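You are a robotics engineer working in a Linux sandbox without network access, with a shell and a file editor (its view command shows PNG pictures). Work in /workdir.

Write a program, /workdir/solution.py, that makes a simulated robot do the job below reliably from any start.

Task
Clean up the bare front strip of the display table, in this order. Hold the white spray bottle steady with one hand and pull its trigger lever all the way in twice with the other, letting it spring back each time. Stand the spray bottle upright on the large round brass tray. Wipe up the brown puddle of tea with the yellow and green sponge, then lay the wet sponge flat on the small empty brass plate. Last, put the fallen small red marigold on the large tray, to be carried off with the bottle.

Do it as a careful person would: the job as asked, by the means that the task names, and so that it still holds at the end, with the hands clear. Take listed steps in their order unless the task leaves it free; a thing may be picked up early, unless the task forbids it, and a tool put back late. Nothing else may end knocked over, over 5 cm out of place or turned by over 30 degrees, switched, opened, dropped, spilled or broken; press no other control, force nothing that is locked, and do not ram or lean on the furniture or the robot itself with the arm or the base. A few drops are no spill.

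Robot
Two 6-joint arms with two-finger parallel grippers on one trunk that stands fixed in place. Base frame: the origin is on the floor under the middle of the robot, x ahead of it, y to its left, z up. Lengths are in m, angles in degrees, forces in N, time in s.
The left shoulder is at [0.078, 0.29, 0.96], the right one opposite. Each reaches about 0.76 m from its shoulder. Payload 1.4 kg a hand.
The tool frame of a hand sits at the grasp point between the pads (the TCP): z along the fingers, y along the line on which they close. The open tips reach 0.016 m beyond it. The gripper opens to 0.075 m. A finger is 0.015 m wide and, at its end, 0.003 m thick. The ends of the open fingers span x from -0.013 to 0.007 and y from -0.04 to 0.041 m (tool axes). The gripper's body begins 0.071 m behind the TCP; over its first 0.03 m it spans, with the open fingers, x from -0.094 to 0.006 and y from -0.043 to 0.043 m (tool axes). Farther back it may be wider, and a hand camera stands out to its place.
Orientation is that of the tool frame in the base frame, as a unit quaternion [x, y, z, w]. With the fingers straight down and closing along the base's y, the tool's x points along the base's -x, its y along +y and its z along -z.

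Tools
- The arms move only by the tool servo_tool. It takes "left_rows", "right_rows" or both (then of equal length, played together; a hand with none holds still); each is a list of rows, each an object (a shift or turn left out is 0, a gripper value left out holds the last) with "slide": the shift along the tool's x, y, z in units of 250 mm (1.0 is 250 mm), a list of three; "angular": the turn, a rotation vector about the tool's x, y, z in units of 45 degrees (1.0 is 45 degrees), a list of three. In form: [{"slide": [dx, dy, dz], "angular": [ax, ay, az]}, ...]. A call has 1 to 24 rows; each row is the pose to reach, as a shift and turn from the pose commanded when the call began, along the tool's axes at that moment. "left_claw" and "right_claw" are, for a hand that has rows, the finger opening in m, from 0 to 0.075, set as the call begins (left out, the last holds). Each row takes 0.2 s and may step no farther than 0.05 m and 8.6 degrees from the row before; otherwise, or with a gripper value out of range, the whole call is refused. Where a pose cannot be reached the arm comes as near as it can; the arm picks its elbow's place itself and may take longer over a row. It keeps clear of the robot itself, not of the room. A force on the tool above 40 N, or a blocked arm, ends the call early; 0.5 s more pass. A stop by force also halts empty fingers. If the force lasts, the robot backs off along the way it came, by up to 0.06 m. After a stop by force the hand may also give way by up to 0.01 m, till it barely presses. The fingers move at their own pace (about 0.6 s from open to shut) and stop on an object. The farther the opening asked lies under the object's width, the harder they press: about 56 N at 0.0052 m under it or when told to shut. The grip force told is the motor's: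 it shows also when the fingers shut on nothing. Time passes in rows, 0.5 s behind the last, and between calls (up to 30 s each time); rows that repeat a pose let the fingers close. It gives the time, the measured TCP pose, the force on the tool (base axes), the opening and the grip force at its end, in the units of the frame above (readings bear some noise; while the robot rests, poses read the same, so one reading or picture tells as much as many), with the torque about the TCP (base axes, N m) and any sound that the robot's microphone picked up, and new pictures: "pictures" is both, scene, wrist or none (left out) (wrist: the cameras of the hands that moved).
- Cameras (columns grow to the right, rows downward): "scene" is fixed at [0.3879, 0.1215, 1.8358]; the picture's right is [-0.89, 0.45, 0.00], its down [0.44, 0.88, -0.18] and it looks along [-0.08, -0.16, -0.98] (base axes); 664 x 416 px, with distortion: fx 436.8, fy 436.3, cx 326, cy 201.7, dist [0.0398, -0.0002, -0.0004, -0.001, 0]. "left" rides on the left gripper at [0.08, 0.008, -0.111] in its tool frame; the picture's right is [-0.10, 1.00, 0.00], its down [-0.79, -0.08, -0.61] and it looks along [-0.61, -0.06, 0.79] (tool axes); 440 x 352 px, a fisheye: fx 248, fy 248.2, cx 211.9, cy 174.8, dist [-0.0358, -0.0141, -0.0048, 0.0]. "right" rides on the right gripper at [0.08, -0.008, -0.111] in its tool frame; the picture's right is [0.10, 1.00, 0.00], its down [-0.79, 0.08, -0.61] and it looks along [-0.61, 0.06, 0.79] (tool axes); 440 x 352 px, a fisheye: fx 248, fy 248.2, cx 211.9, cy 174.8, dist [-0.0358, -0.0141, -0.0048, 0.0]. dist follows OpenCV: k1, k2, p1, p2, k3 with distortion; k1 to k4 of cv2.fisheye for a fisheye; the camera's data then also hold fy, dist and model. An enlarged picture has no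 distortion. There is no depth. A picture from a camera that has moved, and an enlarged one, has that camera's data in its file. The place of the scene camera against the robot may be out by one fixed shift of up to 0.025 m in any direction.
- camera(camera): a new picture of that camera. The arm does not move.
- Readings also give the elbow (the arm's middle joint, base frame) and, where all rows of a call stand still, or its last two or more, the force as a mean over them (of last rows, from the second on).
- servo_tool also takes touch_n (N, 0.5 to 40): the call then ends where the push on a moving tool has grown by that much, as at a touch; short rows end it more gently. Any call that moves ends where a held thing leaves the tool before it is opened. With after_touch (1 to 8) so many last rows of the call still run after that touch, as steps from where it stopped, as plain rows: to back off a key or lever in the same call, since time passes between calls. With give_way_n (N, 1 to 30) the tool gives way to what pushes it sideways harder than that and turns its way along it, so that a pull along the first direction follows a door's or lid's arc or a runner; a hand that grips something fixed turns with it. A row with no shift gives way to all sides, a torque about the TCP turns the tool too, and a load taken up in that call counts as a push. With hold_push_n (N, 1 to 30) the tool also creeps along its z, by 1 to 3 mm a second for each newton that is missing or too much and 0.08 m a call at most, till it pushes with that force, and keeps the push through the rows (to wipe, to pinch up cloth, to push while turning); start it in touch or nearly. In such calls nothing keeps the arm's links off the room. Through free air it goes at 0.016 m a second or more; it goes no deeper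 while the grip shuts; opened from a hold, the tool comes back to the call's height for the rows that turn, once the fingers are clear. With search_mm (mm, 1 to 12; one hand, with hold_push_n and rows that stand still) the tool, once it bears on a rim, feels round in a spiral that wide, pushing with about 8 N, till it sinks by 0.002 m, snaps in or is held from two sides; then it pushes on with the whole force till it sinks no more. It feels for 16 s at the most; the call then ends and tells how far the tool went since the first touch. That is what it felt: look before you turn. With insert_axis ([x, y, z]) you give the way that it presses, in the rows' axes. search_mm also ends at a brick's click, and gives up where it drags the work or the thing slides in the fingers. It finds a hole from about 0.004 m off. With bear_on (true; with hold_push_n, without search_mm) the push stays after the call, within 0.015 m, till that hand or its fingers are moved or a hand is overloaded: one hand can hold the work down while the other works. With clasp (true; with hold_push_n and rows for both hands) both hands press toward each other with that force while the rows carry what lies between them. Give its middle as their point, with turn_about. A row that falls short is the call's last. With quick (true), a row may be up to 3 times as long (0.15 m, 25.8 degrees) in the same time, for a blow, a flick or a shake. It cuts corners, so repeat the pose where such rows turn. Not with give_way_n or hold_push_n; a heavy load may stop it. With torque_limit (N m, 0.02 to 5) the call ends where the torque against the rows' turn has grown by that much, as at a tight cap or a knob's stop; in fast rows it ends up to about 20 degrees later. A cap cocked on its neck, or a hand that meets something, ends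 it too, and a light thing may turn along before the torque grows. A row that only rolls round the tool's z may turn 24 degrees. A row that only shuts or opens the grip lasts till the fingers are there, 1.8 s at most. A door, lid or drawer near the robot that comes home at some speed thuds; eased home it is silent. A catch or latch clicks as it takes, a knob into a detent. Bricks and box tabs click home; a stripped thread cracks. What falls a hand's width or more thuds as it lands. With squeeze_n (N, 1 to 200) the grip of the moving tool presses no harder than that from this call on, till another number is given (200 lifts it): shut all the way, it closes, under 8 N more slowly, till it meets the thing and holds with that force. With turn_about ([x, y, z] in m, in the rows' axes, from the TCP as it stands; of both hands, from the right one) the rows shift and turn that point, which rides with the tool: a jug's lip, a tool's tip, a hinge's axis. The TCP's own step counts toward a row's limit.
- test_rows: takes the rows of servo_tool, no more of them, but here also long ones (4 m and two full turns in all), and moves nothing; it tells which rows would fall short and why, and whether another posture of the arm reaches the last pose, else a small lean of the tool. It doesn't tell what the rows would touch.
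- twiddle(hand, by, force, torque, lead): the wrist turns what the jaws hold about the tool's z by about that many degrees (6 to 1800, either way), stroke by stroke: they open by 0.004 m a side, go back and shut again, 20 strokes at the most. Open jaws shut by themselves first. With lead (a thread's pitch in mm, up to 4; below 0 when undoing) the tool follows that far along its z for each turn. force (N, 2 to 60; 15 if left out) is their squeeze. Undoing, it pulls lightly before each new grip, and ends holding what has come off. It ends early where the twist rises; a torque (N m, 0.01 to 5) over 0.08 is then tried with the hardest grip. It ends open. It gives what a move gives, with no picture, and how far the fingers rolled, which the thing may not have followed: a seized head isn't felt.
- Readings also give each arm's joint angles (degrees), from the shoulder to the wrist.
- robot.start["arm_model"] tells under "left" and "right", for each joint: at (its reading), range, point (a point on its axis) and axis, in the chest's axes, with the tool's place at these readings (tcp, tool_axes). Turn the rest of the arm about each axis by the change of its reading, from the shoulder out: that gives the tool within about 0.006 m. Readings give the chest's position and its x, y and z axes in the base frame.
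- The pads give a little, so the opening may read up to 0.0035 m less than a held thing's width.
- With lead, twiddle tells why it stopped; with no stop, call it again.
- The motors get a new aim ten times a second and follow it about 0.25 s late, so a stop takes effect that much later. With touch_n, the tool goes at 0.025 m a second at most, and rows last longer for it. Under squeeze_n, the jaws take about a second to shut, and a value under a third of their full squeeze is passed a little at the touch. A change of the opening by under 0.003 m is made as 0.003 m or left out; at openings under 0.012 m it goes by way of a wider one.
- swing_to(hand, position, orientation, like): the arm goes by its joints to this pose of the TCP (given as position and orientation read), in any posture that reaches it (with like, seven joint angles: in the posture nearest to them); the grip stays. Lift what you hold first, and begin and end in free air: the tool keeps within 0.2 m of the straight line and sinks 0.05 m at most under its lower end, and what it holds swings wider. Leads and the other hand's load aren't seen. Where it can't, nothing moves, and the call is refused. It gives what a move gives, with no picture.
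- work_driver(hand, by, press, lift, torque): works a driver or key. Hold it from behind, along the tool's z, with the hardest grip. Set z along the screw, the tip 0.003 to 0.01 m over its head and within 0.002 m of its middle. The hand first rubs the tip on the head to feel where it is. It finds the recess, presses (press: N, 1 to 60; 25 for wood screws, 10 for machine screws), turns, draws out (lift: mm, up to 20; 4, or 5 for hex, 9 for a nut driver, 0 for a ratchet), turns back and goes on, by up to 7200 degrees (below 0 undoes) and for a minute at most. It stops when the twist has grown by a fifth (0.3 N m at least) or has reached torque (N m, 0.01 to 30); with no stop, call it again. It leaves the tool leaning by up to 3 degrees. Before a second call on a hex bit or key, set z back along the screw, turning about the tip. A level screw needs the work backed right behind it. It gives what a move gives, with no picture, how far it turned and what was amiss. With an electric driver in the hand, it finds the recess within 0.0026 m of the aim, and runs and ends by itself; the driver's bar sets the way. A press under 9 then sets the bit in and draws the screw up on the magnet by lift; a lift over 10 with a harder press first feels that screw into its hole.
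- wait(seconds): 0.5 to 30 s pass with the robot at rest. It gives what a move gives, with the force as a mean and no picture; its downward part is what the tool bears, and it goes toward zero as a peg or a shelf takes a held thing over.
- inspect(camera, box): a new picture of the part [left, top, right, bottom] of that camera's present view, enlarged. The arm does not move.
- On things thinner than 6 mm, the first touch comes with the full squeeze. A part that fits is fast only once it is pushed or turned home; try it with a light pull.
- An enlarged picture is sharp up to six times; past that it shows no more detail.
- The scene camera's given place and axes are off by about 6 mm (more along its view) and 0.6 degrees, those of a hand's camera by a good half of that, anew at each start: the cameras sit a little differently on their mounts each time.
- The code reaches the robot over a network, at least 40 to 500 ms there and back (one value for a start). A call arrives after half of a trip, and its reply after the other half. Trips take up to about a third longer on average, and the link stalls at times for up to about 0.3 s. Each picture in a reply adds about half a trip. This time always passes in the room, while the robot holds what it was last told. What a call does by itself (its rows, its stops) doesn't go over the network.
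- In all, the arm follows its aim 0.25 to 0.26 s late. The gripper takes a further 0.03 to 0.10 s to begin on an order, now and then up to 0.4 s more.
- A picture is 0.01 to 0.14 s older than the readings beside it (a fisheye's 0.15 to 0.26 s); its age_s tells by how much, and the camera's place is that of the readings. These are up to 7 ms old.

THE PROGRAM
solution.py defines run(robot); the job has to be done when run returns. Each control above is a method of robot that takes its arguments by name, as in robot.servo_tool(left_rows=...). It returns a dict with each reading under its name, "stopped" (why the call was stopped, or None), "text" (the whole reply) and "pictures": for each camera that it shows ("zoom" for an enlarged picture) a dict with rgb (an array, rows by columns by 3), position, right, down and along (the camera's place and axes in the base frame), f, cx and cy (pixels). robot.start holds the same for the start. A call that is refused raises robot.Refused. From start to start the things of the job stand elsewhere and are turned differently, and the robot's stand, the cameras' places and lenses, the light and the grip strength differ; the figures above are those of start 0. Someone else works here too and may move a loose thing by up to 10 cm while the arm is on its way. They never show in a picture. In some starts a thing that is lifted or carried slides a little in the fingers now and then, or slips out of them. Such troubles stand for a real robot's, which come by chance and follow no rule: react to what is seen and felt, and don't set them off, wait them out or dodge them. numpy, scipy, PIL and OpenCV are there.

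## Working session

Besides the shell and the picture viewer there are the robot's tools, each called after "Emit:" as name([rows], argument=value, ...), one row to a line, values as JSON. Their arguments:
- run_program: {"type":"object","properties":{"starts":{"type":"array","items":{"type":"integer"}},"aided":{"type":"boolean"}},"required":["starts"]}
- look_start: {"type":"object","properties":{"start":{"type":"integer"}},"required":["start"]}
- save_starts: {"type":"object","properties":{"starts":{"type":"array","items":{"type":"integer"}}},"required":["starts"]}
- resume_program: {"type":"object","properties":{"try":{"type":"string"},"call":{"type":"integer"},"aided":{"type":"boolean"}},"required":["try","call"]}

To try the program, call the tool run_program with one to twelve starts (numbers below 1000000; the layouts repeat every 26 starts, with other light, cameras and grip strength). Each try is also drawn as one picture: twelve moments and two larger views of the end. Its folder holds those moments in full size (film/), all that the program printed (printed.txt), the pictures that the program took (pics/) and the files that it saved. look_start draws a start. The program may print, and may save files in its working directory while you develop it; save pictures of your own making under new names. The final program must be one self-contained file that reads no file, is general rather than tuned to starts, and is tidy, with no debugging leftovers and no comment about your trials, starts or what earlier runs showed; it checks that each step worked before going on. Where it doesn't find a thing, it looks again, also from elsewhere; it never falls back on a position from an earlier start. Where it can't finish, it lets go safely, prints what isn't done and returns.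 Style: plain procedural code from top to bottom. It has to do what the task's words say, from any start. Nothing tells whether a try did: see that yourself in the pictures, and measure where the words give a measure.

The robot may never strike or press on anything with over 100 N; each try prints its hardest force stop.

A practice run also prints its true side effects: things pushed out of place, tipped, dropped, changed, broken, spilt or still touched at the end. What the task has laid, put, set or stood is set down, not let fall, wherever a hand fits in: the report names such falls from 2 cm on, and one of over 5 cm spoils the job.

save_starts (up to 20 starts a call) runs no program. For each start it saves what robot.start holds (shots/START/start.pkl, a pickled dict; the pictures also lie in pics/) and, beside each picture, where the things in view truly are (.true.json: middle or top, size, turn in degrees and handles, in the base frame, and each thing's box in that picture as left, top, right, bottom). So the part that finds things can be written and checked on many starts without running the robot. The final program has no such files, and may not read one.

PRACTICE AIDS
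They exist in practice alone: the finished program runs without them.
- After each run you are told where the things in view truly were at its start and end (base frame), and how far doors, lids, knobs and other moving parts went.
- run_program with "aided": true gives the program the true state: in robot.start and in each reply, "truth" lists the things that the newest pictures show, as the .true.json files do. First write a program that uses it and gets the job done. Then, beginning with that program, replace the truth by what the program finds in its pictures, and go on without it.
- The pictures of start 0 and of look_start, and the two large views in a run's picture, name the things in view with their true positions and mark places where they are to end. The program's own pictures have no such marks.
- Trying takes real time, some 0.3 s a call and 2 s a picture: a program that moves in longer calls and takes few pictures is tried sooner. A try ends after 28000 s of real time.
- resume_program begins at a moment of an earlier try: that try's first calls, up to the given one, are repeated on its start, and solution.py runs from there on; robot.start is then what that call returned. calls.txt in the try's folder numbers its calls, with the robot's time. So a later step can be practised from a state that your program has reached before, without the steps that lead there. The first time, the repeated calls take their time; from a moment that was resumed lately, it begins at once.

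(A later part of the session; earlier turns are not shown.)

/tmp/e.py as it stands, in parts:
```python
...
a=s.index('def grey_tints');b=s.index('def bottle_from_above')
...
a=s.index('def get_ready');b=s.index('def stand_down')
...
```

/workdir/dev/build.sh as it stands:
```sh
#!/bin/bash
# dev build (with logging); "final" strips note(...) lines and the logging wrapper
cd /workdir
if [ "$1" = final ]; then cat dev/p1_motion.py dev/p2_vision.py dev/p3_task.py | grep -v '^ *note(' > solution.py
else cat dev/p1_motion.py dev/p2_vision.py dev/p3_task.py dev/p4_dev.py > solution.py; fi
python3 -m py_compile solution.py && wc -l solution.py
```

```bash
cd /workdir && head -c 29000 dev/p3_task.py
```

```text
def look(robot, camera, around=None, half=0.08):
    """A new picture; with `around`, enlarged to `half` metres on each side of that point."""
    view = robot.camera(camera=camera)["pictures"][camera]
    if around is not None:
        middle, size = project(view, around), half * scale_at(view, around)
        limit = np.array(view["rgb"].shape[1::-1])
        box = np.r_[np.clip(middle - size, 0, limit - 40), np.clip(middle + size, 40, limit)]
        view = robot.inspect(camera=camera, box=[int(edge) for edge in box])["pictures"]["zoom"]
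    if camera in SIDE:
        view = dict(view, position=view["position"] + tool(camera)[1] @ mount[camera], hand=(*tool(camera), gap(camera)))
    return amplified(dict(view, camera=camera), balance[camera])


def search(robot, find, near=None):
    """What `find` makes of the first view in which it succeeds: from above, from above again, then from each hand."""
    for camera, around in (("scene", None), ("scene", near), ("left", None), ("right", None)):
        if camera in SIDE:
            fold_to(robot, camera, -25 * SIDE[camera])
        found = find(look(robot, camera, around, 0.2))
        note("search", find.__name__, camera, found)
        if camera in SIDE:
            park(robot, camera)
        if found:
            return dict(found, camera=camera)
    return None


def find_bottle(robot, view):
    """The standing bottle, confirmed in an enlarged picture."""
    tried = []
    for guess, _ in bottle_from_above(view):
        if len(tried) < 3 and all(apart(guess, other) > 0.08 for other in tried):
            tried.append(guess)
            found = standing_bottle(look(robot, view["camera"], guess - 0.03 * UP, 0.16), guess)
            note("candidate", found)
            if found:
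                return found
    return None


def search_bottle(robot):
    return search(robot, lambda view: find_bottle(robot, view))


def apart(first, second):
    return np.linalg.norm((first - second)[:2])


def for_hand(hand, thing):
    """Where this hand's readings put a thing: the fixed camera and each arm are a little off."""
    return thing["place"] + shift[hand] * (thing["camera"] == "scene")


def learn_shift(hand, seen, place):
    """Take the hand's offset from a thing seen both ways, if it is one that the mounts and joints can explain."""
    if seen["camera"] == "scene" and apart(place, seen["place"]) < 0.07:
        shift[hand] = (place - seen["place"]) * [1, 1, 0]
    note("shift", hand, shift[hand])


def let_go(robot, hand, away, opening=0.075):
    """Open the fingers and draw the hand back."""
    grip(robot, hand, opening)
    move(robot, hand, tool(hand)[0] + away)


def look_at_head(robot, hand, place):
    """An enlarged picture of the bottle's top, brightened if it is dark."""
    view = look(robot, hand, place + 0.012 * UP)
    return amplified(view, np.clip(190 / max(1, np.percentile(view["rgb"].max(-1), 95)), 1, 2))


def bottle_near(robot, hand, place, yaw):
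    found = bottle_from_hand(look_at_head(robot, hand, place), place, yaw)
    note("bottle_near", hand, found)
    return found if found and found["match"][0] > 0.5 and found["match"][1] > 0.15 else None


def leans(bottle):
    """Whether the bottle stands askew by more than the camera that saw it may err."""
    return np.linalg.norm(bottle["lean"]) > (4 if bottle["camera"] == "scene" else 12)


def roll_to(lean, azimuth):
    """The roll that sets a hand square to an upright thing that its own camera sees with this lean."""
    return np.clip(lean @ heading(azimuth), -6, 6)


def head_point(place, yaw):
    return place + 0.008 * heading(yaw) + 0.039 * UP


def head_leeway(hand, place, azimuth, pitch):
    if abs(wrap(azimuth - outward(hand, place))) > 85:
        return -90
    return min(leeway(hand, head_point(place, azimuth) - back * heading(azimuth), attitude(azimuth, pitch))
               for back in (0.0, 0.11))


def lift_leeway(place, pitch):
    return head_leeway("left", place + 0.04 * UP, outward("left", place), pitch)


def plan_head_grip(bottle, tried):
    """The hand, azimuth and pitch for taking the bottle by its head: the left hand if it can, and not at full stretch.

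    Grips like those already `tried` count for less."""
    lift = {pitch: lift_leeway(bottle["place"], pitch) for pitch in (25, 15)}
    options = []
    for hand, facing, skew, pitch in product(SIDE, (0, 180), range(-24, 25, 6), lift):
        azimuth = wrap(bottle["yaw"] + facing + skew)
        spare = head_leeway(hand, bottle["place"], azimuth, pitch)
        if hand == "left":
            spare, cost = min(spare, lift[pitch]), 7 * sum(other[::2] == (hand, pitch) for other in tried)
        else:
            cost = 15 + 30 * sum(other[0] == hand for other in tried)
        if spare > 6:
            options.append((cost + abs(skew) + 0.8 * (25 - pitch) + 2.5 * max(0, EASY_REACH - spare), hand, azimuth, pitch))
    return min(options)[1:] if options else None


def take_bottle(robot, hand, seen, azimuth, pitch):
    """Home in on the bottle's head and grip it by its flat sides, the hand leaning as the bottle does."""
    place, yaw, tilt = for_hand(hand, seen), seen["yaw"], seen["lean"] * leans(seen)
    reach(robot, hand, head_point(place, yaw) - 0.13 * heading(azimuth), attitude(azimuth, pitch), 0.0, claw=0.075)
    if seen["camera"] == "scene":
        again = find_bottle(robot, look(robot, "scene"))
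        if again and (apart(again["place"], seen["place"]) > 0.012 or abs(wrap(again["yaw"] - yaw)) > 12):
            return None
    for slack, agreed in ((0.08, 0), (0.035, 0.015), (0.03, 0.015), (0.02, 0.02)):
        near = bottle_near(robot, hand, place, yaw)
        if near is None or apart(near["place"], place) > slack:
            return None
        back = 0.085 * (apart(near["place"], place) > agreed)
        place, roll = near["place"], roll_to(near["lean"] - tilt, azimuth)
        head, axes = place + turn(tilt) @ head_point(0, near["yaw"]), turn(tilt) @ attitude(azimuth, pitch, roll)
        if not settle(robot, hand, head - back * heading(azimuth), axes):
            let_go(robot, hand, -0.06 * heading(azimuth))
            return None
        if not back:
            break
    grip(robot, hand, 0.0, 6, squeeze_n=200)
    if not 0.017 < gap(hand) < 0.03:
        let_go(robot, hand, -0.1 * heading(azimuth))
        return None
    facing = 180 * (abs(wrap(yaw - azimuth)) > 90)
    place = tool(hand)[0] - head_point(0, azimuth + facing)
    learn_shift(hand, seen, place)
    note("peek")
    return dict(hand=hand, place=place, azimuth=azimuth, share=0, facing=facing, pitch=pitch,
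                roll=roll, swerve=azimuth - outward(hand, place))


def hold_pose(bottle, place, azimuth):
    """The pose of the hand on the upright bottle with its collar at `place` and the fingers pointing to `azimuth`.

    The roll measured at the grip counts for less the farther the wrist has turned since."""
    turned = azimuth - outward(bottle["hand"], place) - bottle["swerve"]
    roll = bottle["roll"] * max(0, np.cos(np.radians(turned)))
    return head_point(place, azimuth + bottle["facing"]), attitude(azimuth, bottle["pitch"], roll)


def lead_bottle(robot, bottle, *legs):
    """Lead the held bottle along legs of (collar place, azimuth, share of its weight borne, rows), easing each one.

    True if it got there and is still held."""
    hand, state, waypoints = bottle["hand"], np.r_[bottle["place"], bottle["azimuth"], bottle["share"]], []
    for place, azimuth, share, rows in legs:
        start, end = state, np.r_[place, azimuth, share]
        for part in np.arange(1, rows + 1) / rows:
            state = start + (end - start) * (part - np.sin(2 * np.pi * part) / 12)
            waypoints.append(braced(hand, *hold_pose(bottle, state[:3], state[3]), state[4] * BOTTLE_WEIGHT))
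    bottle.update(place=state[:3], azimuth=state[3], share=state[4])
    arrived = command(robot, hand, waypoints, 0.049, 8.4)
    note("peek")
    return arrived and gap(hand) > 0.015


def spin_bottle(robot, bottle, place, azimuth):
    """Turn the held bottle where it stands, or slide it to a place nearby, with part of its weight taken off."""
    rows = 2 + int(abs(azimuth - bottle["azimuth"]) / 5 + apart(place, bottle["place"]) / 0.008)
    held = lead_bottle(robot, bottle, (bottle["place"], bottle["azimuth"], 0.4, 3), (place, azimuth, 0.4, rows),
                       (place, azimuth, 0, 3))
    bottle["place"][:2] = (tool(bottle["hand"])[0] - head_point(0, azimuth + bottle["facing"]))[:2]
    return held


def release_bottle(robot, bottle, height):
    """Bring the hand square over the bottle's foot, the collar at `height`, and only then let go."""
    hand = bottle["hand"]
    for _ in range(3):
        place, axes = tool(hand)
        azimuth = azimuth_of(axes[:, 1]) - 90
        lean = axes @ hold_pose(bottle, place, azimuth)[1].T
        foot = place - lean @ head_point(COLLAR * UP, azimuth + bottle["facing"])
        note("release", turn_of(lean), foot)
        if gap(hand) < 0.015 or (np.linalg.norm(turn_of(lean)) < 3 and foot[2] + COLLAR < height + 0.012):
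            break
        command(robot, hand, [hold_pose(bottle, np.r_[foot[:2], height - 0.003], azimuth)], 0.01, 2)
        note("peek")
    let_go(robot, hand, -0.11 * heading(azimuth))


def turn_for_left(robot, bottle):
    """With the right hand, turn the bottle, and draw it nearer if need be, so that the left hand can take it."""
    toward = -heading(outward("left", bottle["place"]))
    place = next(bottle["place"] + way * toward for way in np.arange(0, 0.3, 0.02)
                 if lift_leeway(bottle["place"] + way * toward, 15) > EASY_REACH or way > 0.15)
    azimuth = max(range(-60, 11, 5), key=lambda option: min(head_leeway("left", place, option, 15),
                                                            head_leeway("right", place, option, bottle["pitch"])))
    spin_bottle(robot, bottle, place, azimuth)
    release_bottle(robot, bottle, place[2])


def lever_point(place, yaw, azimuth):
    """Between the neck and the lever, low enough for the fingers to pass under the head."""
    return place + 0.016 * heading(yaw) - 0.024 * UP - 0.007 * heading(azimuth)


def lever_is_back(robot, near):
    view = whitened(look_at_head(robot, "right", near["place"]), near["place"], near["yaw"])
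    found = fit_bottle(view, near["place"], near["yaw"], [0.008, 0.008, 0.008, 3, 3, 3, 20], 10.0)
    note("lever", found and found["pulled"], found and found["match"])
    return found is not None and found["pulled"] < 8


def pull_trigger(robot, bottle):
    """With the right hand, pinch the lever against the neck of the held bottle and let it spring back, till twice done."""
    place = bottle["place"] - shift["left"] + shift["right"]
    yaw, azimuth = bottle["azimuth"] + bottle["facing"], bottle["azimuth"] + 90
    start = lever_point(place, yaw, azimuth) - 0.11 * heading(azimuth)
    pitch = next((pitch for pitch in (0, 5, 10, 15) if leeway("right", start, attitude(azimuth, pitch)) > 3), 20)
    reach(robot, "right", start, attitude(azimuth, pitch), 0.0, claw=0.075)
    for back in (0.06, 0.035, 0.0):
        near = bottle_near(robot, "right", place, yaw)
        if near is None:
            break
        place, square = near["place"], azimuth + np.clip(wrap(near["yaw"] - yaw), -6, 6)
        axes = turn(5 * np.cross(heading(yaw), UP)) @ attitude(square, pitch, roll_to(near["lean"], square))
        if not settle(robot, "right", lever_point(place, near["yaw"], square) - back * heading(square), axes, 0.0015):
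            break
    else:
        shift["right"] = (place - bottle["place"] + shift["left"]) * [1, 1, 0]
        while room["pulls"] < 2 and gap("left") > 0.015:
            grip(robot, "right", 0.0, 8, squeeze_n=200)
            pulled = now["heard"] == "click" or 0.04 < gap("right") < 0.055
            grip(robot, "right", 0.075, 6)
            room["pulls"] += pulled
            if not (pulled and lever_is_back(robot, near)):
                break
    let_go(robot, "right", -0.1 * heading(azimuth))
    park(robot, "right")


def carry_to_tray(robot, bottle):
    """Lift the held bottle over the tray, see that the tray is still there, and stand the bottle off its middle.

    Gives the collar's height at which to let go."""
    height, place = bottle["place"][2], bottle["place"]
    tray = find_tray(look(robot, "scene"))
    tray = dict(tray, camera="scene") if tray else room["tray"]
    legs = [(place + 0.04 * UP, bottle["azimuth"], 1.05, 7)]
    for _ in range(3):
        azimuth = outward("left", tray["place"]) - 30
        goal = np.r_[for_hand("left", tray)[:2], height + DISH_FLOOR] + 0.009 * heading(azimuth + 90)
        rows = min(17, 5 + int(apart(goal, bottle["place"]) / 0.02))
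        note("goal", goal, azimuth)
        if lead_bottle(robot, bottle, *legs, (goal + 0.035 * UP, azimuth, 1, rows)):
            legs = []
        elif gap("left") > 0.015 and apart(tool("left")[0], goal) < 0.04:
            bottle.update(place=goal, share=0)  # a stop lets the arm sink, so the bottle is lifted anew
            legs = [(goal + 0.035 * UP, azimuth, 1, 5)]
        else:
            return height
        again = find_tray(look(robot, "scene"))
        note("tray again", again)
        if again is None or apart(again["place"], tray["place"]) < 0.015:
            break
        tray = dict(again, camera="scene")
    lead_bottle(robot, bottle, *legs, (goal - 0.01 * UP, azimuth, 1, 11), (goal - 0.003 * UP, azimuth, 0, 7))
    room["bottle"] = dict(place=goal - shift["left"], yaw=azimuth + bottle["facing"], camera="scene")
    return goal[2]


def stands_on(tray, bottle):
    foot = ring(0.053, 0.029, 0, 2.6) @ turn(UP * bottle["yaw"]).T + bottle["place"]
    note("foot reach", max(apart(point, tray["place"]) for point in foot))
    return not leans(bottle) and max(apart(point, tray["place"]) for point in foot) < TRAY[0] - 0.016


def do_bottle(robot):
    """Pull the trigger twice and stand the bottle on the tray."""
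    note("watch", "spray bottle")
    tried = []
    for attempts_left in range(7, -1, -1):
        seen, tray = search_bottle(robot), search(robot, find_tray)
        if seen is None or tray is None:
            return False
        room["tray"] = tray
        room["bottle"] = seen if room["pulls"] >= 2 and stands_on(tray, seen) else None
        if room["bottle"]:
            return True
        plan = plan_head_grip(seen, tried)
        note("plan", plan)
        if plan is None or not attempts_left:
            return False
        tried.append(plan)
        hand = plan[0]
        bottle = take_bottle(robot, hand, seen, *plan[1:])
        if bottle and hand == "right":
            turn_for_left(robot, bottle)
        elif bottle:
            height = bottle["place"][2]
            if spin_bottle(robot, bottle, bottle["place"], outward(hand, bottle["place"])):
                for _ in range(2):
                    if room["pulls"] < 2:
                        pull_trigger(robot, bottle)
                if room["pulls"] >= 2:
                    height = carry_to_tray(robot, bottle)
            release_bottle(robot, bottle, height)
        park(robot, hand)


def take_from_table(robot, hand, seen, find, plan, offset, depth, wide, shut, squeeze):
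    """Home in on a thing, close from `wide` to `shut` on the point at `offset` from its origin, and lift it a little.

    That point comes to lie `depth` beyond the TCP. `plan` gives the azimuth and pitch for a thing, or None.
    Gives the TCP's height at the grip and the pitch."""
    thing = dict(seen, place=for_hand(hand, seen))
    grasp = plan(thing)
    if grasp is None:
        return None
    hover = thing["place"] + offset + (depth + 0.065) * UP - 0.03 * heading(grasp[0])
    reach(robot, hand, hover, attitude(*grasp), 0.08, claw=wide)
    for clearances, slack in (([0.04], 0.025 if seen["camera"] == "scene" else 0.07), ([0.028, 0.014], 0.02)):
        expected, thing = thing["place"], find(dict(look(robot, hand), near=thing["place"]))
        note("near", thing)
        if thing and apart(thing["place"], expected) > slack:
            park(robot, hand)
            again = find(look(robot, "scene"))
            if again and apart(again["place"], seen["place"]) < 0.008:
                learn_shift(hand, seen, thing["place"])
            return None
        grasp = thing and plan(thing)
        if grasp is None:
            return None
        axes = attitude(*grasp)
        place = thing["place"] + offset - depth * axes[:, 2]
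        if not all(settle(robot, hand, place + clearance * UP, axes, 0.0025, 3, 0.01) for clearance in clearances):
            let_go(robot, hand, 0.08 * UP, wide)
            return None
    learn_shift(hand, seen, thing["place"])
    closer = find(dict(look(robot, hand), near=thing["place"]))
    note("closer", closer and closer["place"] - thing["place"])
    if closer and apart(closer["place"], thing["place"]) < 0.015:
        place[:2] += (closer["place"] - thing["place"])[:2]
    if not settle(robot, hand, place, axes, 0.0025, 3, 0.01):
        let_go(robot, hand, 0.08 * UP, wide)
        return None
    note("peek", hand)
    grip(robot, hand, shut, 10, squeeze_n=squeeze)
    height = tool(hand)[0][2]
    settle(robot, hand, np.r_[place[:2], height + 0.04], axes, 0.006)
    if not holding(robot, hand):
        let_go(robot, hand, 0.05 * UP, wide)
        return None
    note("peek", hand)
    return height, grasp[1]


def holding(robot, hand):
    if now[hand + "_grip_force"] < 1.5:
        grip(robot, hand, None, 2)
    return gap(hand) > 0.008 and now[hand + "_grip_force"] >= 1.5


def carry(robot, hand, place, axes, within=0.004):
    return settle(robot, hand, place, axes, within, step=0.02) and holding(robot, hand)


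def set_down(robot, hand, height, opening=0.075):
    """Lower what the hand holds till it rests, let go and draw back."""
    place, axes = tool(hand)
    if holding(robot, hand):
        settle(robot, hand, np.r_[place[:2], height + 0.006], axes, 0.003, 2, 0.008)
        move(robot, hand, np.r_[place[:2], height - 0.003], step=0.005)
    note("peek")
    let_go(robot, hand, 0.06 * UP - 0.03 * axes[:, 2], opening)


def plan_sponge_grip(sponge, offsets):
    """Across the sponge, at a pitch that also lets the right hand reach the places at these offsets from it."""
    facing = outward("right", sponge["place"])
    azimuth = facing + wrap(sponge["yaw"] - facing, 180)
    poses = [(sponge["place"], azimuth)]
    for place in sponge["place"] + offsets:
        poses.append((place + 0.04 * heading(outward("right", place)), outward("right", place)))
    spare = {pitch: min(leeway("right", np.r_[place[:2], TABLE + height], attitude(way, pitch))
                        for place, way in poses for height in (0.02, 0.06)) for pitch in range(45, 91, 5)}
    pitch = max(spare, key=lambda option: min(spare[option], 10) - 0.1 * abs(option - 70))
    return (azimuth, pitch) if spare[pitch] > -4 else None


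def plan_wipe(tea, others, pitch):
    """The middle, radius and hand azimuth of a circling wipe that covers the tea and spares the (place, radius) `others`."""
    middle, tea = (tea.min(0) + tea.max(0)) / 2, tea[::1 + len(tea) // 600]
    points = np.vstack([tea] + [place for place, _ in others])[:, :2]
    offsets = np.stack(np.meshgrid(*[np.arange(-0.04, 0.041, 0.005)] * 2), -1).reshape(-1, 2)
    options = []
    for swerve in range(-45, 61, 15):
        azimuth = outward("right", middle) + swerve
        room_left = min(leeway("right", middle + extreme, attitude(azimuth, pitch))
                        for extreme in (0.04 * heading(azimuth - swerve) + 0.06 * UP, np.array([-0.03, 0, 0.01])))
        local = (points - (middle[:2] + offsets)[:, None]) @ turn(UP * azimuth)[:2, :2]
        outside = np.linalg.norm(np.maximum(np.abs(local) - np.array(SPONGE[:2]) / 2 + 0.007, 0), axis=-1) - 0.007
        for radius in (0.02, 0.025, 0.03):
            cover = radius - outside[:, :len(tea)].max(1)
            clear = (outside[:, len(tea):] - [size for _, size in others]).min(1, initial=1) - radius
            score = (2 * np.minimum(cover, 0.015) + np.minimum(clear, 0.012) - 0.03 * np.linalg.norm(offsets, axis=1)
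                     - 0.1 * radius - 1e-5 * abs(swerve) + 0.002 * min(room_left - 6, 0))
            options.append((score.max(), *(middle[:2] + offsets[score.argmax()]), radius, azimuth))
    _, x, y, radius, azimuth = max(options)
    return np.array([x, y, TABLE]), radius, azimuth


def wipe(robot, middle, radius, axes, height):
    """Press the sponge down lightly and circle it twice, the command led out by as much as the sponge trails it."""
    start = np.r_[middle[:2], height]
    if not carry(robot, "right", start + 0.025 * UP, axes):
        return False
    centre, commanded = aim["right"][0] + start - tool("right")[0], aim["right"][1]
    command(robot, "right", [(centre - 0.012 * UP, commanded)], 0.008)
    centre[2], trail = min(centre[2], aim["right"][0][2] + tool("right")[0][2] - height + 0.012) - 0.012, 0.015
    for _ in range(2):
        lap = [(centre + np.hypot(radius, trail) * heading(angle), commanded) for angle in range(0, 451, 20)]
        if not command(robot, "right", lap, 0.015):
            return False
        trail = np.clip(apart(tool("right")[0] - start, aim["right"][0] - centre), 0.005, 0.03)
        note("trail", trail, apart(tool("right")[0], start))
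        note("peek")
    command(robot, "right", [(centre, commanded), (centre + 0.04 * UP, commanded)], 0.012)
    return holding(robot, "right")


def tea_left(robot, solids):
    """What is still wet where the puddle was."""
    puddle = room["puddle"]
    tea, places = tea_map(without(look(robot, "scene", puddle["place"], 0.13), *solids), 0.045)
    span = np.linalg.norm(puddle["points"] - puddle["place"], axis=1).max() + 0.025
    return places[tea & (np.linalg.norm(places - puddle["place"], axis=-1) < span)]


def wipe_dry(robot, others, solids, pitch, height, aside):
    """Wipe, hold the sponge `aside` to see what is left, and wipe that, till no more than drops remain."""
    tea = room["puddle"]["points"]
    for drops in (12, 40, 80, 140, 200, 200):
        middle, radius, azimuth = plan_wipe(tea, others, pitch)
        note("wipe", middle, radius, azimuth)
        middle = for_hand("right", dict(room["puddle"], place=middle))
        if not (wipe(robot, middle, radius, attitude(azimuth, pitch), height) and carry(robot, "right", *aside, 0.008)):
            return False
        tea = tea_left(robot, solids)
        note("tea left", len(tea))
        if len(tea) < drops:
            return True
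    return False


def centre_on_plate(robot, place, axes):
    """Bring the held sponge over the middle of the plate as the hand's own camera sees it."""
    held = sponge_pad(-0.034, 0.016) * [1.15, 1.2, 1] @ turn(UP * azimuth_of(axes[:, 2])).T
    for _ in range(2):
        near = find_plate(dict(without(look(robot, "right"), held + tool("right")[0]), near=place))
        note("plate near", near)
        if near is None or not carry(robot, "right", np.r_[near["place"][:2], place[2] - 0.01], axes, 0.003):
            break


def do_sponge(robot):
    """Once the bottle has been stood on the tray, wipe up the tea and lay the sponge on the plate."""
    note("watch", "sponge")
    if room["bottle"] is None:
        return False
    for attempts_left in range(8, -1, -1):
        sponge, plate = search(robot, find_sponge), search(robot, find_plate)
        if sponge is None or plate is None:
            return False
        if room["dry"] and apart(sponge["place"], plate["place"]) < 0.011 + 0.002 * room["laid"]:
            return True
        marigold = search(robot, find_marigold)
        others = [(room["tray"]["place"], TRAY[0]), (plate["place"], PLATE[0])]
        others += [(marigold["place"], 0.016)] if marigold else []
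        solids = [pillar(place, radius + 0.008, 0.03) for place, radius in others]
        solids += [pillar(room["bottle"]["place"], 0.065, 0.28), pillar(plate["place"], 0.06, 0.08)]
        room["puddle"] = room["puddle"] or search(
            robot, lambda view: find_puddle(without(view, pillar(sponge["place"], 0.06, 0.034), *solids)))
        if room["puddle"] is None or not attempts_left:
            return False
        offsets = np.array([room["puddle"]["place"], plate["place"]]) - sponge["place"]
        taken = take_from_table(robot, "right", sponge, find_sponge, lambda found: plan_sponge_grip(found, offsets),
                                offset=-0.009 * UP, depth=0.0, wide=0.075, shut=SPONGE[1] - 0.01, squeeze=200)
        if taken:
            height, pitch = taken
            over_plate = (np.r_[for_hand("right", plate)[:2], height + 0.04],
                          attitude(outward("right", plate["place"]), pitch))
            room["dry"] = room["dry"] or wipe_dry(robot, others, solids, pitch, height, over_plate)
            if holding(robot, "right") and carry(robot, "right", *over_plate, 0.008):
                centre_on_plate(robot, *over_plate)
            set_down(robot, "right", height + DISH_FLOOR)
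            room["laid"] += 1
        park(robot, "right")


def overhang(pitch):
    """How far a slanted hand stands out ahead of its TCP."""
    return max(0.012, 0.094 * np.sin(np.radians(pitch)) - 0.071 * np.cos(np.radians(pitch)))


def clear_of(bottle, place, azimuth, pitch):
    """The room between the standing bottle and a slanted hand with its TCP at `place`, as seen from above."""
    spine = (bottle["place"] - place + np.outer([-0.024, 0, 0.024], heading(bottle["yaw"]))) @ turn(UP * azimuth)
    return np.linalg.norm(np.maximum([spine[:, 0] - overhang(pitch), np.abs(spine[:, 1]) - 0.047], 0), axis=0).min() - 0.03


def plan_marigold_grip(place, tray, bottle):
    """The azimuth and pitch that keep the left hand off the bottle and the display, and its fingers off the tray's rim."""
    options = []
    for swerve, pitch in product(range(-60, 121, 10), (50, 45, 40)):
        azimuth = outward("left", place) + swerve
        fingers = [place + side * (MARIGOLD_GAP / 2 + 0.004) * heading(azimuth + 90) for side in (-1, 1)]
        off_rim = min(abs(apart(finger, tray) - TRAY[0]) for finger in fingers)
        off_cloth = room["cloth"] - place[0] - np.abs(heading(azimuth)) @ [overhang(pitch), 0.045, 0]
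        off_bottle = clear_of(bottle, place, azimuth, pitch)
        spare = leeway("left", place + 0.05 * UP, attitude(azimuth, pitch))
        if spare > 4:
            options.append((min(off_bottle, 0.04) + 2 * min(off_rim, 0.025) + min(off_cloth, -0.01)
                            + 0.002 * min(spare, 12) + 0.001 * pitch - 0.0002 * abs(swerve), azimuth, pitch))
    return max(options)[1:] if options else None


def route_is_free(stops, bottle, pitch):
    """Whether the left hand reaches all (place, azimuth) stops and passes the bottle on the way between them."""
    needed = min(0.025, clear_of(bottle, *stops[0], pitch), clear_of(bottle, *stops[-1], pitch)) - 0.003
    return (all(clear_of(bottle, start + (end - start) * part, first + (last - first) * part, pitch) > needed
                for (start, first), (end, last) in zip(stops, stops[1:]) for part in np.linspace(0.05, 1, 20))
            and all(leeway("left", np.r_[place[:2], TABLE + 0.05], attitude(azimuth, pitch)) > 4
                    for place, azimuth in stops[1:]))


def plan_marigold_route(tray, bottle, pitch):
    """Stops that lead the left hand, round the bottle's front if need be, to a roomy spot on the tray."""
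    options = []
    for radius, side, azimuth in product((0.06, 0.068, 0.076), range(-180, 180, 10), range(-60, 81, 10)):
        off_bottle = clear_of(bottle, tray + radius * heading(side), azimuth, pitch)
        options.append((np.interp(off_bottle, [-1, 0.012, 0.035], [-3, 0.036, 0.06]) - 0.4 * radius
                        - 0.0001 * abs(wrap(side + 110)) - 0.00002 * abs(azimuth), radius, side, azimuth))
    place, axes = tool("left")
    for _, radius, side, azimuth in sorted(options, reverse=True)[:400]:
        spot = tray + radius * heading(side)
        detour = [bottle["place"] + 0.125 * heading(bearing) for bearing in (-110, -150, 170, 130)]
        for count in range(5):
            stops = [(stop, azimuth) for stop in (*detour[:count], spot - 0.06 * heading(azimuth), spot)]
            if route_is_free([(place, azimuth_of(axes[:, 2])), *stops], bottle, pitch):
                return stops
    return None


def carry_marigold(robot, tray, bottle, height, pitch):
    """Bring the held marigold over a free spot on the tray, checking the tray's place on the way."""
    stops = plan_marigold_route(tray, bottle, pitch)
    note("route", stops, stops and clear_of(bottle, *stops[-1], pitch))
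    if stops is None:
        return
    (spot, azimuth), height = stops[-1], height + 0.046
    axes = attitude(azimuth, pitch)
    if all(carry(robot, "left", np.r
```

```bash
cd /workdir && tail -c +29001 dev/p3_task.py; echo ------; cat dev/p4_dev.py
```

```text
_[place[:2], height], axes, 0.008) for place, _ in stops[:-1]):
        body = drum(0.055, 0.012, 0.15) @ np.diag([1.15, 0.8, 1]) @ turn(UP * bottle["yaw"]).T
        view = without(look(robot, "left"), drum(0.022, -0.025, 0.012) + tool("left")[0],
                       body + np.r_[bottle["place"][:2], TABLE])
        near = find_tray(dict(view, near=tray))
        note("tray near", near, tray)
        carry(robot, "left", np.r_[(spot + (near["place"] - tray if near else 0))[:2], height], axes)


def do_marigold(robot):
    """Once the sponge has been laid down, put the marigold on the tray, beside the bottle."""
    note("watch", "red marigold")
    if room["bottle"] is None or not room["laid"]:
        return False
    offset, missed = np.zeros(3), None
    for attempts_left in range(7, -1, -1):
        tray, bottle = search(robot, find_tray), search_bottle(robot) or room["bottle"]
        marigold = search(robot, find_marigold, tray and tray["place"])
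        if marigold is None or tray is None:
            return False
        if apart(marigold["place"], tray["place"]) < TRAY[0] - 0.014:
            return True
        if not attempts_left:
            return False
        if missed and 0.006 < apart(marigold["place"], missed["place"]) < 0.03:  # squeezed out: aim more to that side
            offset = offset + 0.004 * heading(azimuth_of(marigold["place"] - missed["place"]))

        def scenery():
            return for_hand("left", tray), dict(bottle, place=for_hand("left", bottle))
        taken = take_from_table(robot, "left", marigold, find_marigold,
                                lambda found: plan_marigold_grip(found["place"], *scenery()),
                                offset, depth=0.0095, wide=MARIGOLD_GAP, shut=0.0, squeeze=6)
        missed = None if taken else marigold
        if taken:
            carry_marigold(robot, *scenery(), *taken)
            set_down(robot, "left", taken[0] + DISH_FLOOR, MARIGOLD_GAP)
        park(robot, "left")


def learn_mount(robot, hand):
    """Take the camera's seat from where it sees the fingertips: at the start, and turned aside over the bare floor."""
    errors = [mount_error(robot.start["pictures"][hand], *tool(hand), gap(hand))]
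    for azimuth in (100, 85):
        fold_to(robot, hand, azimuth * SIDE[hand])
        errors.append(mount_error(robot.camera(camera=hand)["pictures"][hand], *tool(hand), gap(hand)))
    note("mount", hand, errors)
    mount[hand] = np.median([error for error in errors if error is not None] or [np.zeros(3)], axis=0)


def get_ready(robot):
    """Learn each camera's colours and seat, clear the view and find the strip."""
    views = robot.start["pictures"]
    casts = {camera: colour_cast(view, camera) for camera, view in views.items()}
    for hand in SIDE:
        learn_mount(robot, hand)
        park(robot, hand)
    cloth = search(robot, lambda view: find_cloth(view, casts[view["camera"]]))
    if cloth:
        room["cloth"] = cloth["place"][0]
        balance.update({camera: colour_gains(view, casts[camera]) for camera, view in views.items()})
    return cloth is not None


def stand_down(robot):
    """Lower whatever a hand still holds till it touches, let go and draw the arms in."""
    for hand in ("right", "left"):
        aim[hand] = tool(hand)
        if holding(robot, hand) and (hand == "left" or tool(hand)[0][2] < TABLE + 0.1):
            move(robot, hand, tool(hand)[0] - 0.04 * UP, step=0.005, touch_n=10)
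        let_go(robot, hand, -0.1 * tool(hand)[1][:, 2])
        park(robot, hand)


def run(robot):
    now.update(robot.start)
    room.update(pulls=0, bottle=None, puddle=None, dry=False, laid=0)
    balance.update(dict.fromkeys(robot.start["pictures"], np.ones(3)))
    for hand in SIDE:
        aim[hand], shift[hand] = tool(hand), np.zeros(3)
    done = set()
    try:
        if get_ready(robot):
            for step in [do_bottle, do_sponge, do_marigold] * 2:
                done.discard(step)
                if step(robot):
                    done.add(step)
    except (robot.Refused, ValueError, cv2.error) as error:
        print("Stopped early:", error)
        stand_down(robot)
    left_over = [text for text, finished in (
        ("pulling the trigger twice", room["pulls"] >= 2), ("standing the bottle on the tray", do_bottle in done),
        ("wiping up the tea", room["dry"]), ("laying the sponge on the plate", do_sponge in done),
        ("putting the marigold on the tray", do_marigold in done)) if not finished]
    print("Not done, or not seen to be done: " + "; ".join(left_over) if left_over else "The whole job is done.")
------


import pickle
np.set_printoptions(precision=4, suppress=True, linewidth=220)
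DATA = []
ROBOT = []
WATCH = ["spray bottle"]
LOG = open("log.txt", "w")


def brief(value):
    if isinstance(value, dict):
        return "{" + " ".join(f"{k}={len(v) if k == 'points' else brief(np.round(v[:2], 1) if k == 'lean' else v)}" for k, v in value.items() if k not in ("hold", "pulled", "axes")) + "}"
    if isinstance(value, (float, np.floating)):
        return f"{value:.4g}"
    if isinstance(value, (tuple, list)):
        return "(" + " ".join(brief(v) for v in value) + ")"
    return str(value)


def note(*what):
    if what[0] == "watch":
        WATCH[:] = what[1:]
        return
    if what[0] == "peek":
        ROBOT[0].camera(camera=what[1] if len(what) > 1 else "scene")
        return
    print("   #", *[brief(w) for w in what], file=LOG, flush=True)


class Logged:
    def __init__(self, robot):
        self.robot, self.start, self.Refused, self.count = robot, robot.start, robot.Refused, 0

    def __getattr__(self, name):
        def call(**options):
            import inspect
            reply = getattr(self.robot, name)(**options)
            self.count += 1
            who = [f.function for f in inspect.stack()[1:5] if f.function not in ("command", "move", "sweep", "call")][:2]
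            text = f"{self.count} {'<'.join(who)}"
            for hand in SIDE:
                if hand + "_rows" in options:
                    rows = options[hand + "_rows"]
                    want = tool(hand)[0] + tool(hand)[1] @ np.array(rows[-1]["slide"]) * 0.25
                    cmd = aim[hand][0] + aim[hand][1] @ np.array(rows[-1]["slide"]) * 0.25
                    axes = Rotation.from_quat(reply[hand + "_orientation"]).as_matrix()
                    text += (f" {hand[0]} n{len(rows)} at {np.array(reply[hand + '_position'])} err {np.round((reply[hand + '_position'] - want) * 1000, 1)}"
                             f" sag {np.round((reply[hand + '_position'] - cmd) * 1000).astype(int)} az {azimuth_of(axes[:, 1]) - 90:.1f} p {-np.degrees(np.arcsin(axes[2, 2])):.1f} r {np.degrees(np.arcsin(axes[2, 1])):.1f}"
                             f" F {reply[hand + '_contact_force']} gap {reply[hand + '_finger_gap']} {reply[hand + '_grip_force']}")
            if reply.get("stopped"):
                text += " STOP " + str(reply["stopped"])
            extra = [l for l in reply["text"].splitlines() if not l.startswith(("stops so", "left_", "right_", "chest", "time_s", "stopped", "left j", "right j")) and name == "servo_tool"]
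            text += " | ".join([""] + extra)[:300]
            if reply.get("pictures"):
                DATA.append(dict(tag=f"{self.count} {name} {options.get('camera')} {who[-1]}", pictures=reply["pictures"], truth=reply.get("truth"),
                                 now={k: v for k, v in now.items() if k not in ("pictures", "truth", "text", "arm_model")}, room=dict(room, **mount), balance=dict(balance)))
                text += f" {name} {options.get('camera')}"
                if name == "camera":
                    for t in reply.get("truth") or []:
                        if t["name"] in WATCH:
                            text += f" T:{t['name'][:5]} {t['centre']} y{t.get('yaw')} t{t.get('tilt')} z{t.get('foot_top_z', [0])[0]}"
                        if t["name"] == "spray bottle trigger" and "spray bottle" in WATCH:
                            text += f" trig {t['now']}"
            if name != "inspect":
                print(text, file=LOG, flush=True)
            return reply
        return call


plain_run = run


def run(robot):
    try:
        ROBOT.append(Logged(robot))
        plain_run(ROBOT[0])
    finally:
        pickle.dump(DATA, open("data.pkl", "wb"))
        pickle.dump(now["arm_model"], open("arm.pkl", "wb"))
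```

```bash
cd /workdir && dev/build.sh final && awk 'length>125' solution.py | wc -l && grep -n 'note\|pickle\|open(' solution.py; python3 -m pyflakes solution.py 2>&1 | head; python3 - <<'E'
import ast,re
src=open('/workdir/solution.py').read()
t=ast.parse(src)
names=[n.name for n in t.body if isinstance(n,ast.FunctionDef)]
for n in t.body:
    if isinstance(n,ast.Assign):
        for x in ast.walk(n.targets[0]):
            if isinstance(x,ast.Name): names.append(x.id)
for n in names:
    if len(re.findall(r'\b'+n+r'\b',src))<2: print('unused',n)
for f in ast.walk(t):
    if isinstance(f,ast.FunctionDef):
        st={x.id for x in ast.walk(f) if isinstance(x,ast.Name) and isinstance(x.ctx,ast.Store)}|{a.arg for a in f.args.args}
        ld={x.id for x in ast.walk(f) if isinstance(x,ast.Name) and isinstance(x.ctx,ast.Load)}
        if st-ld-{'_'}: print(f.name, st-ld-{'_'})
E
cp solution.py dev/final_v2.py
```

```text
1387 solution.py
0
python3.13: No module named pyflakes
```

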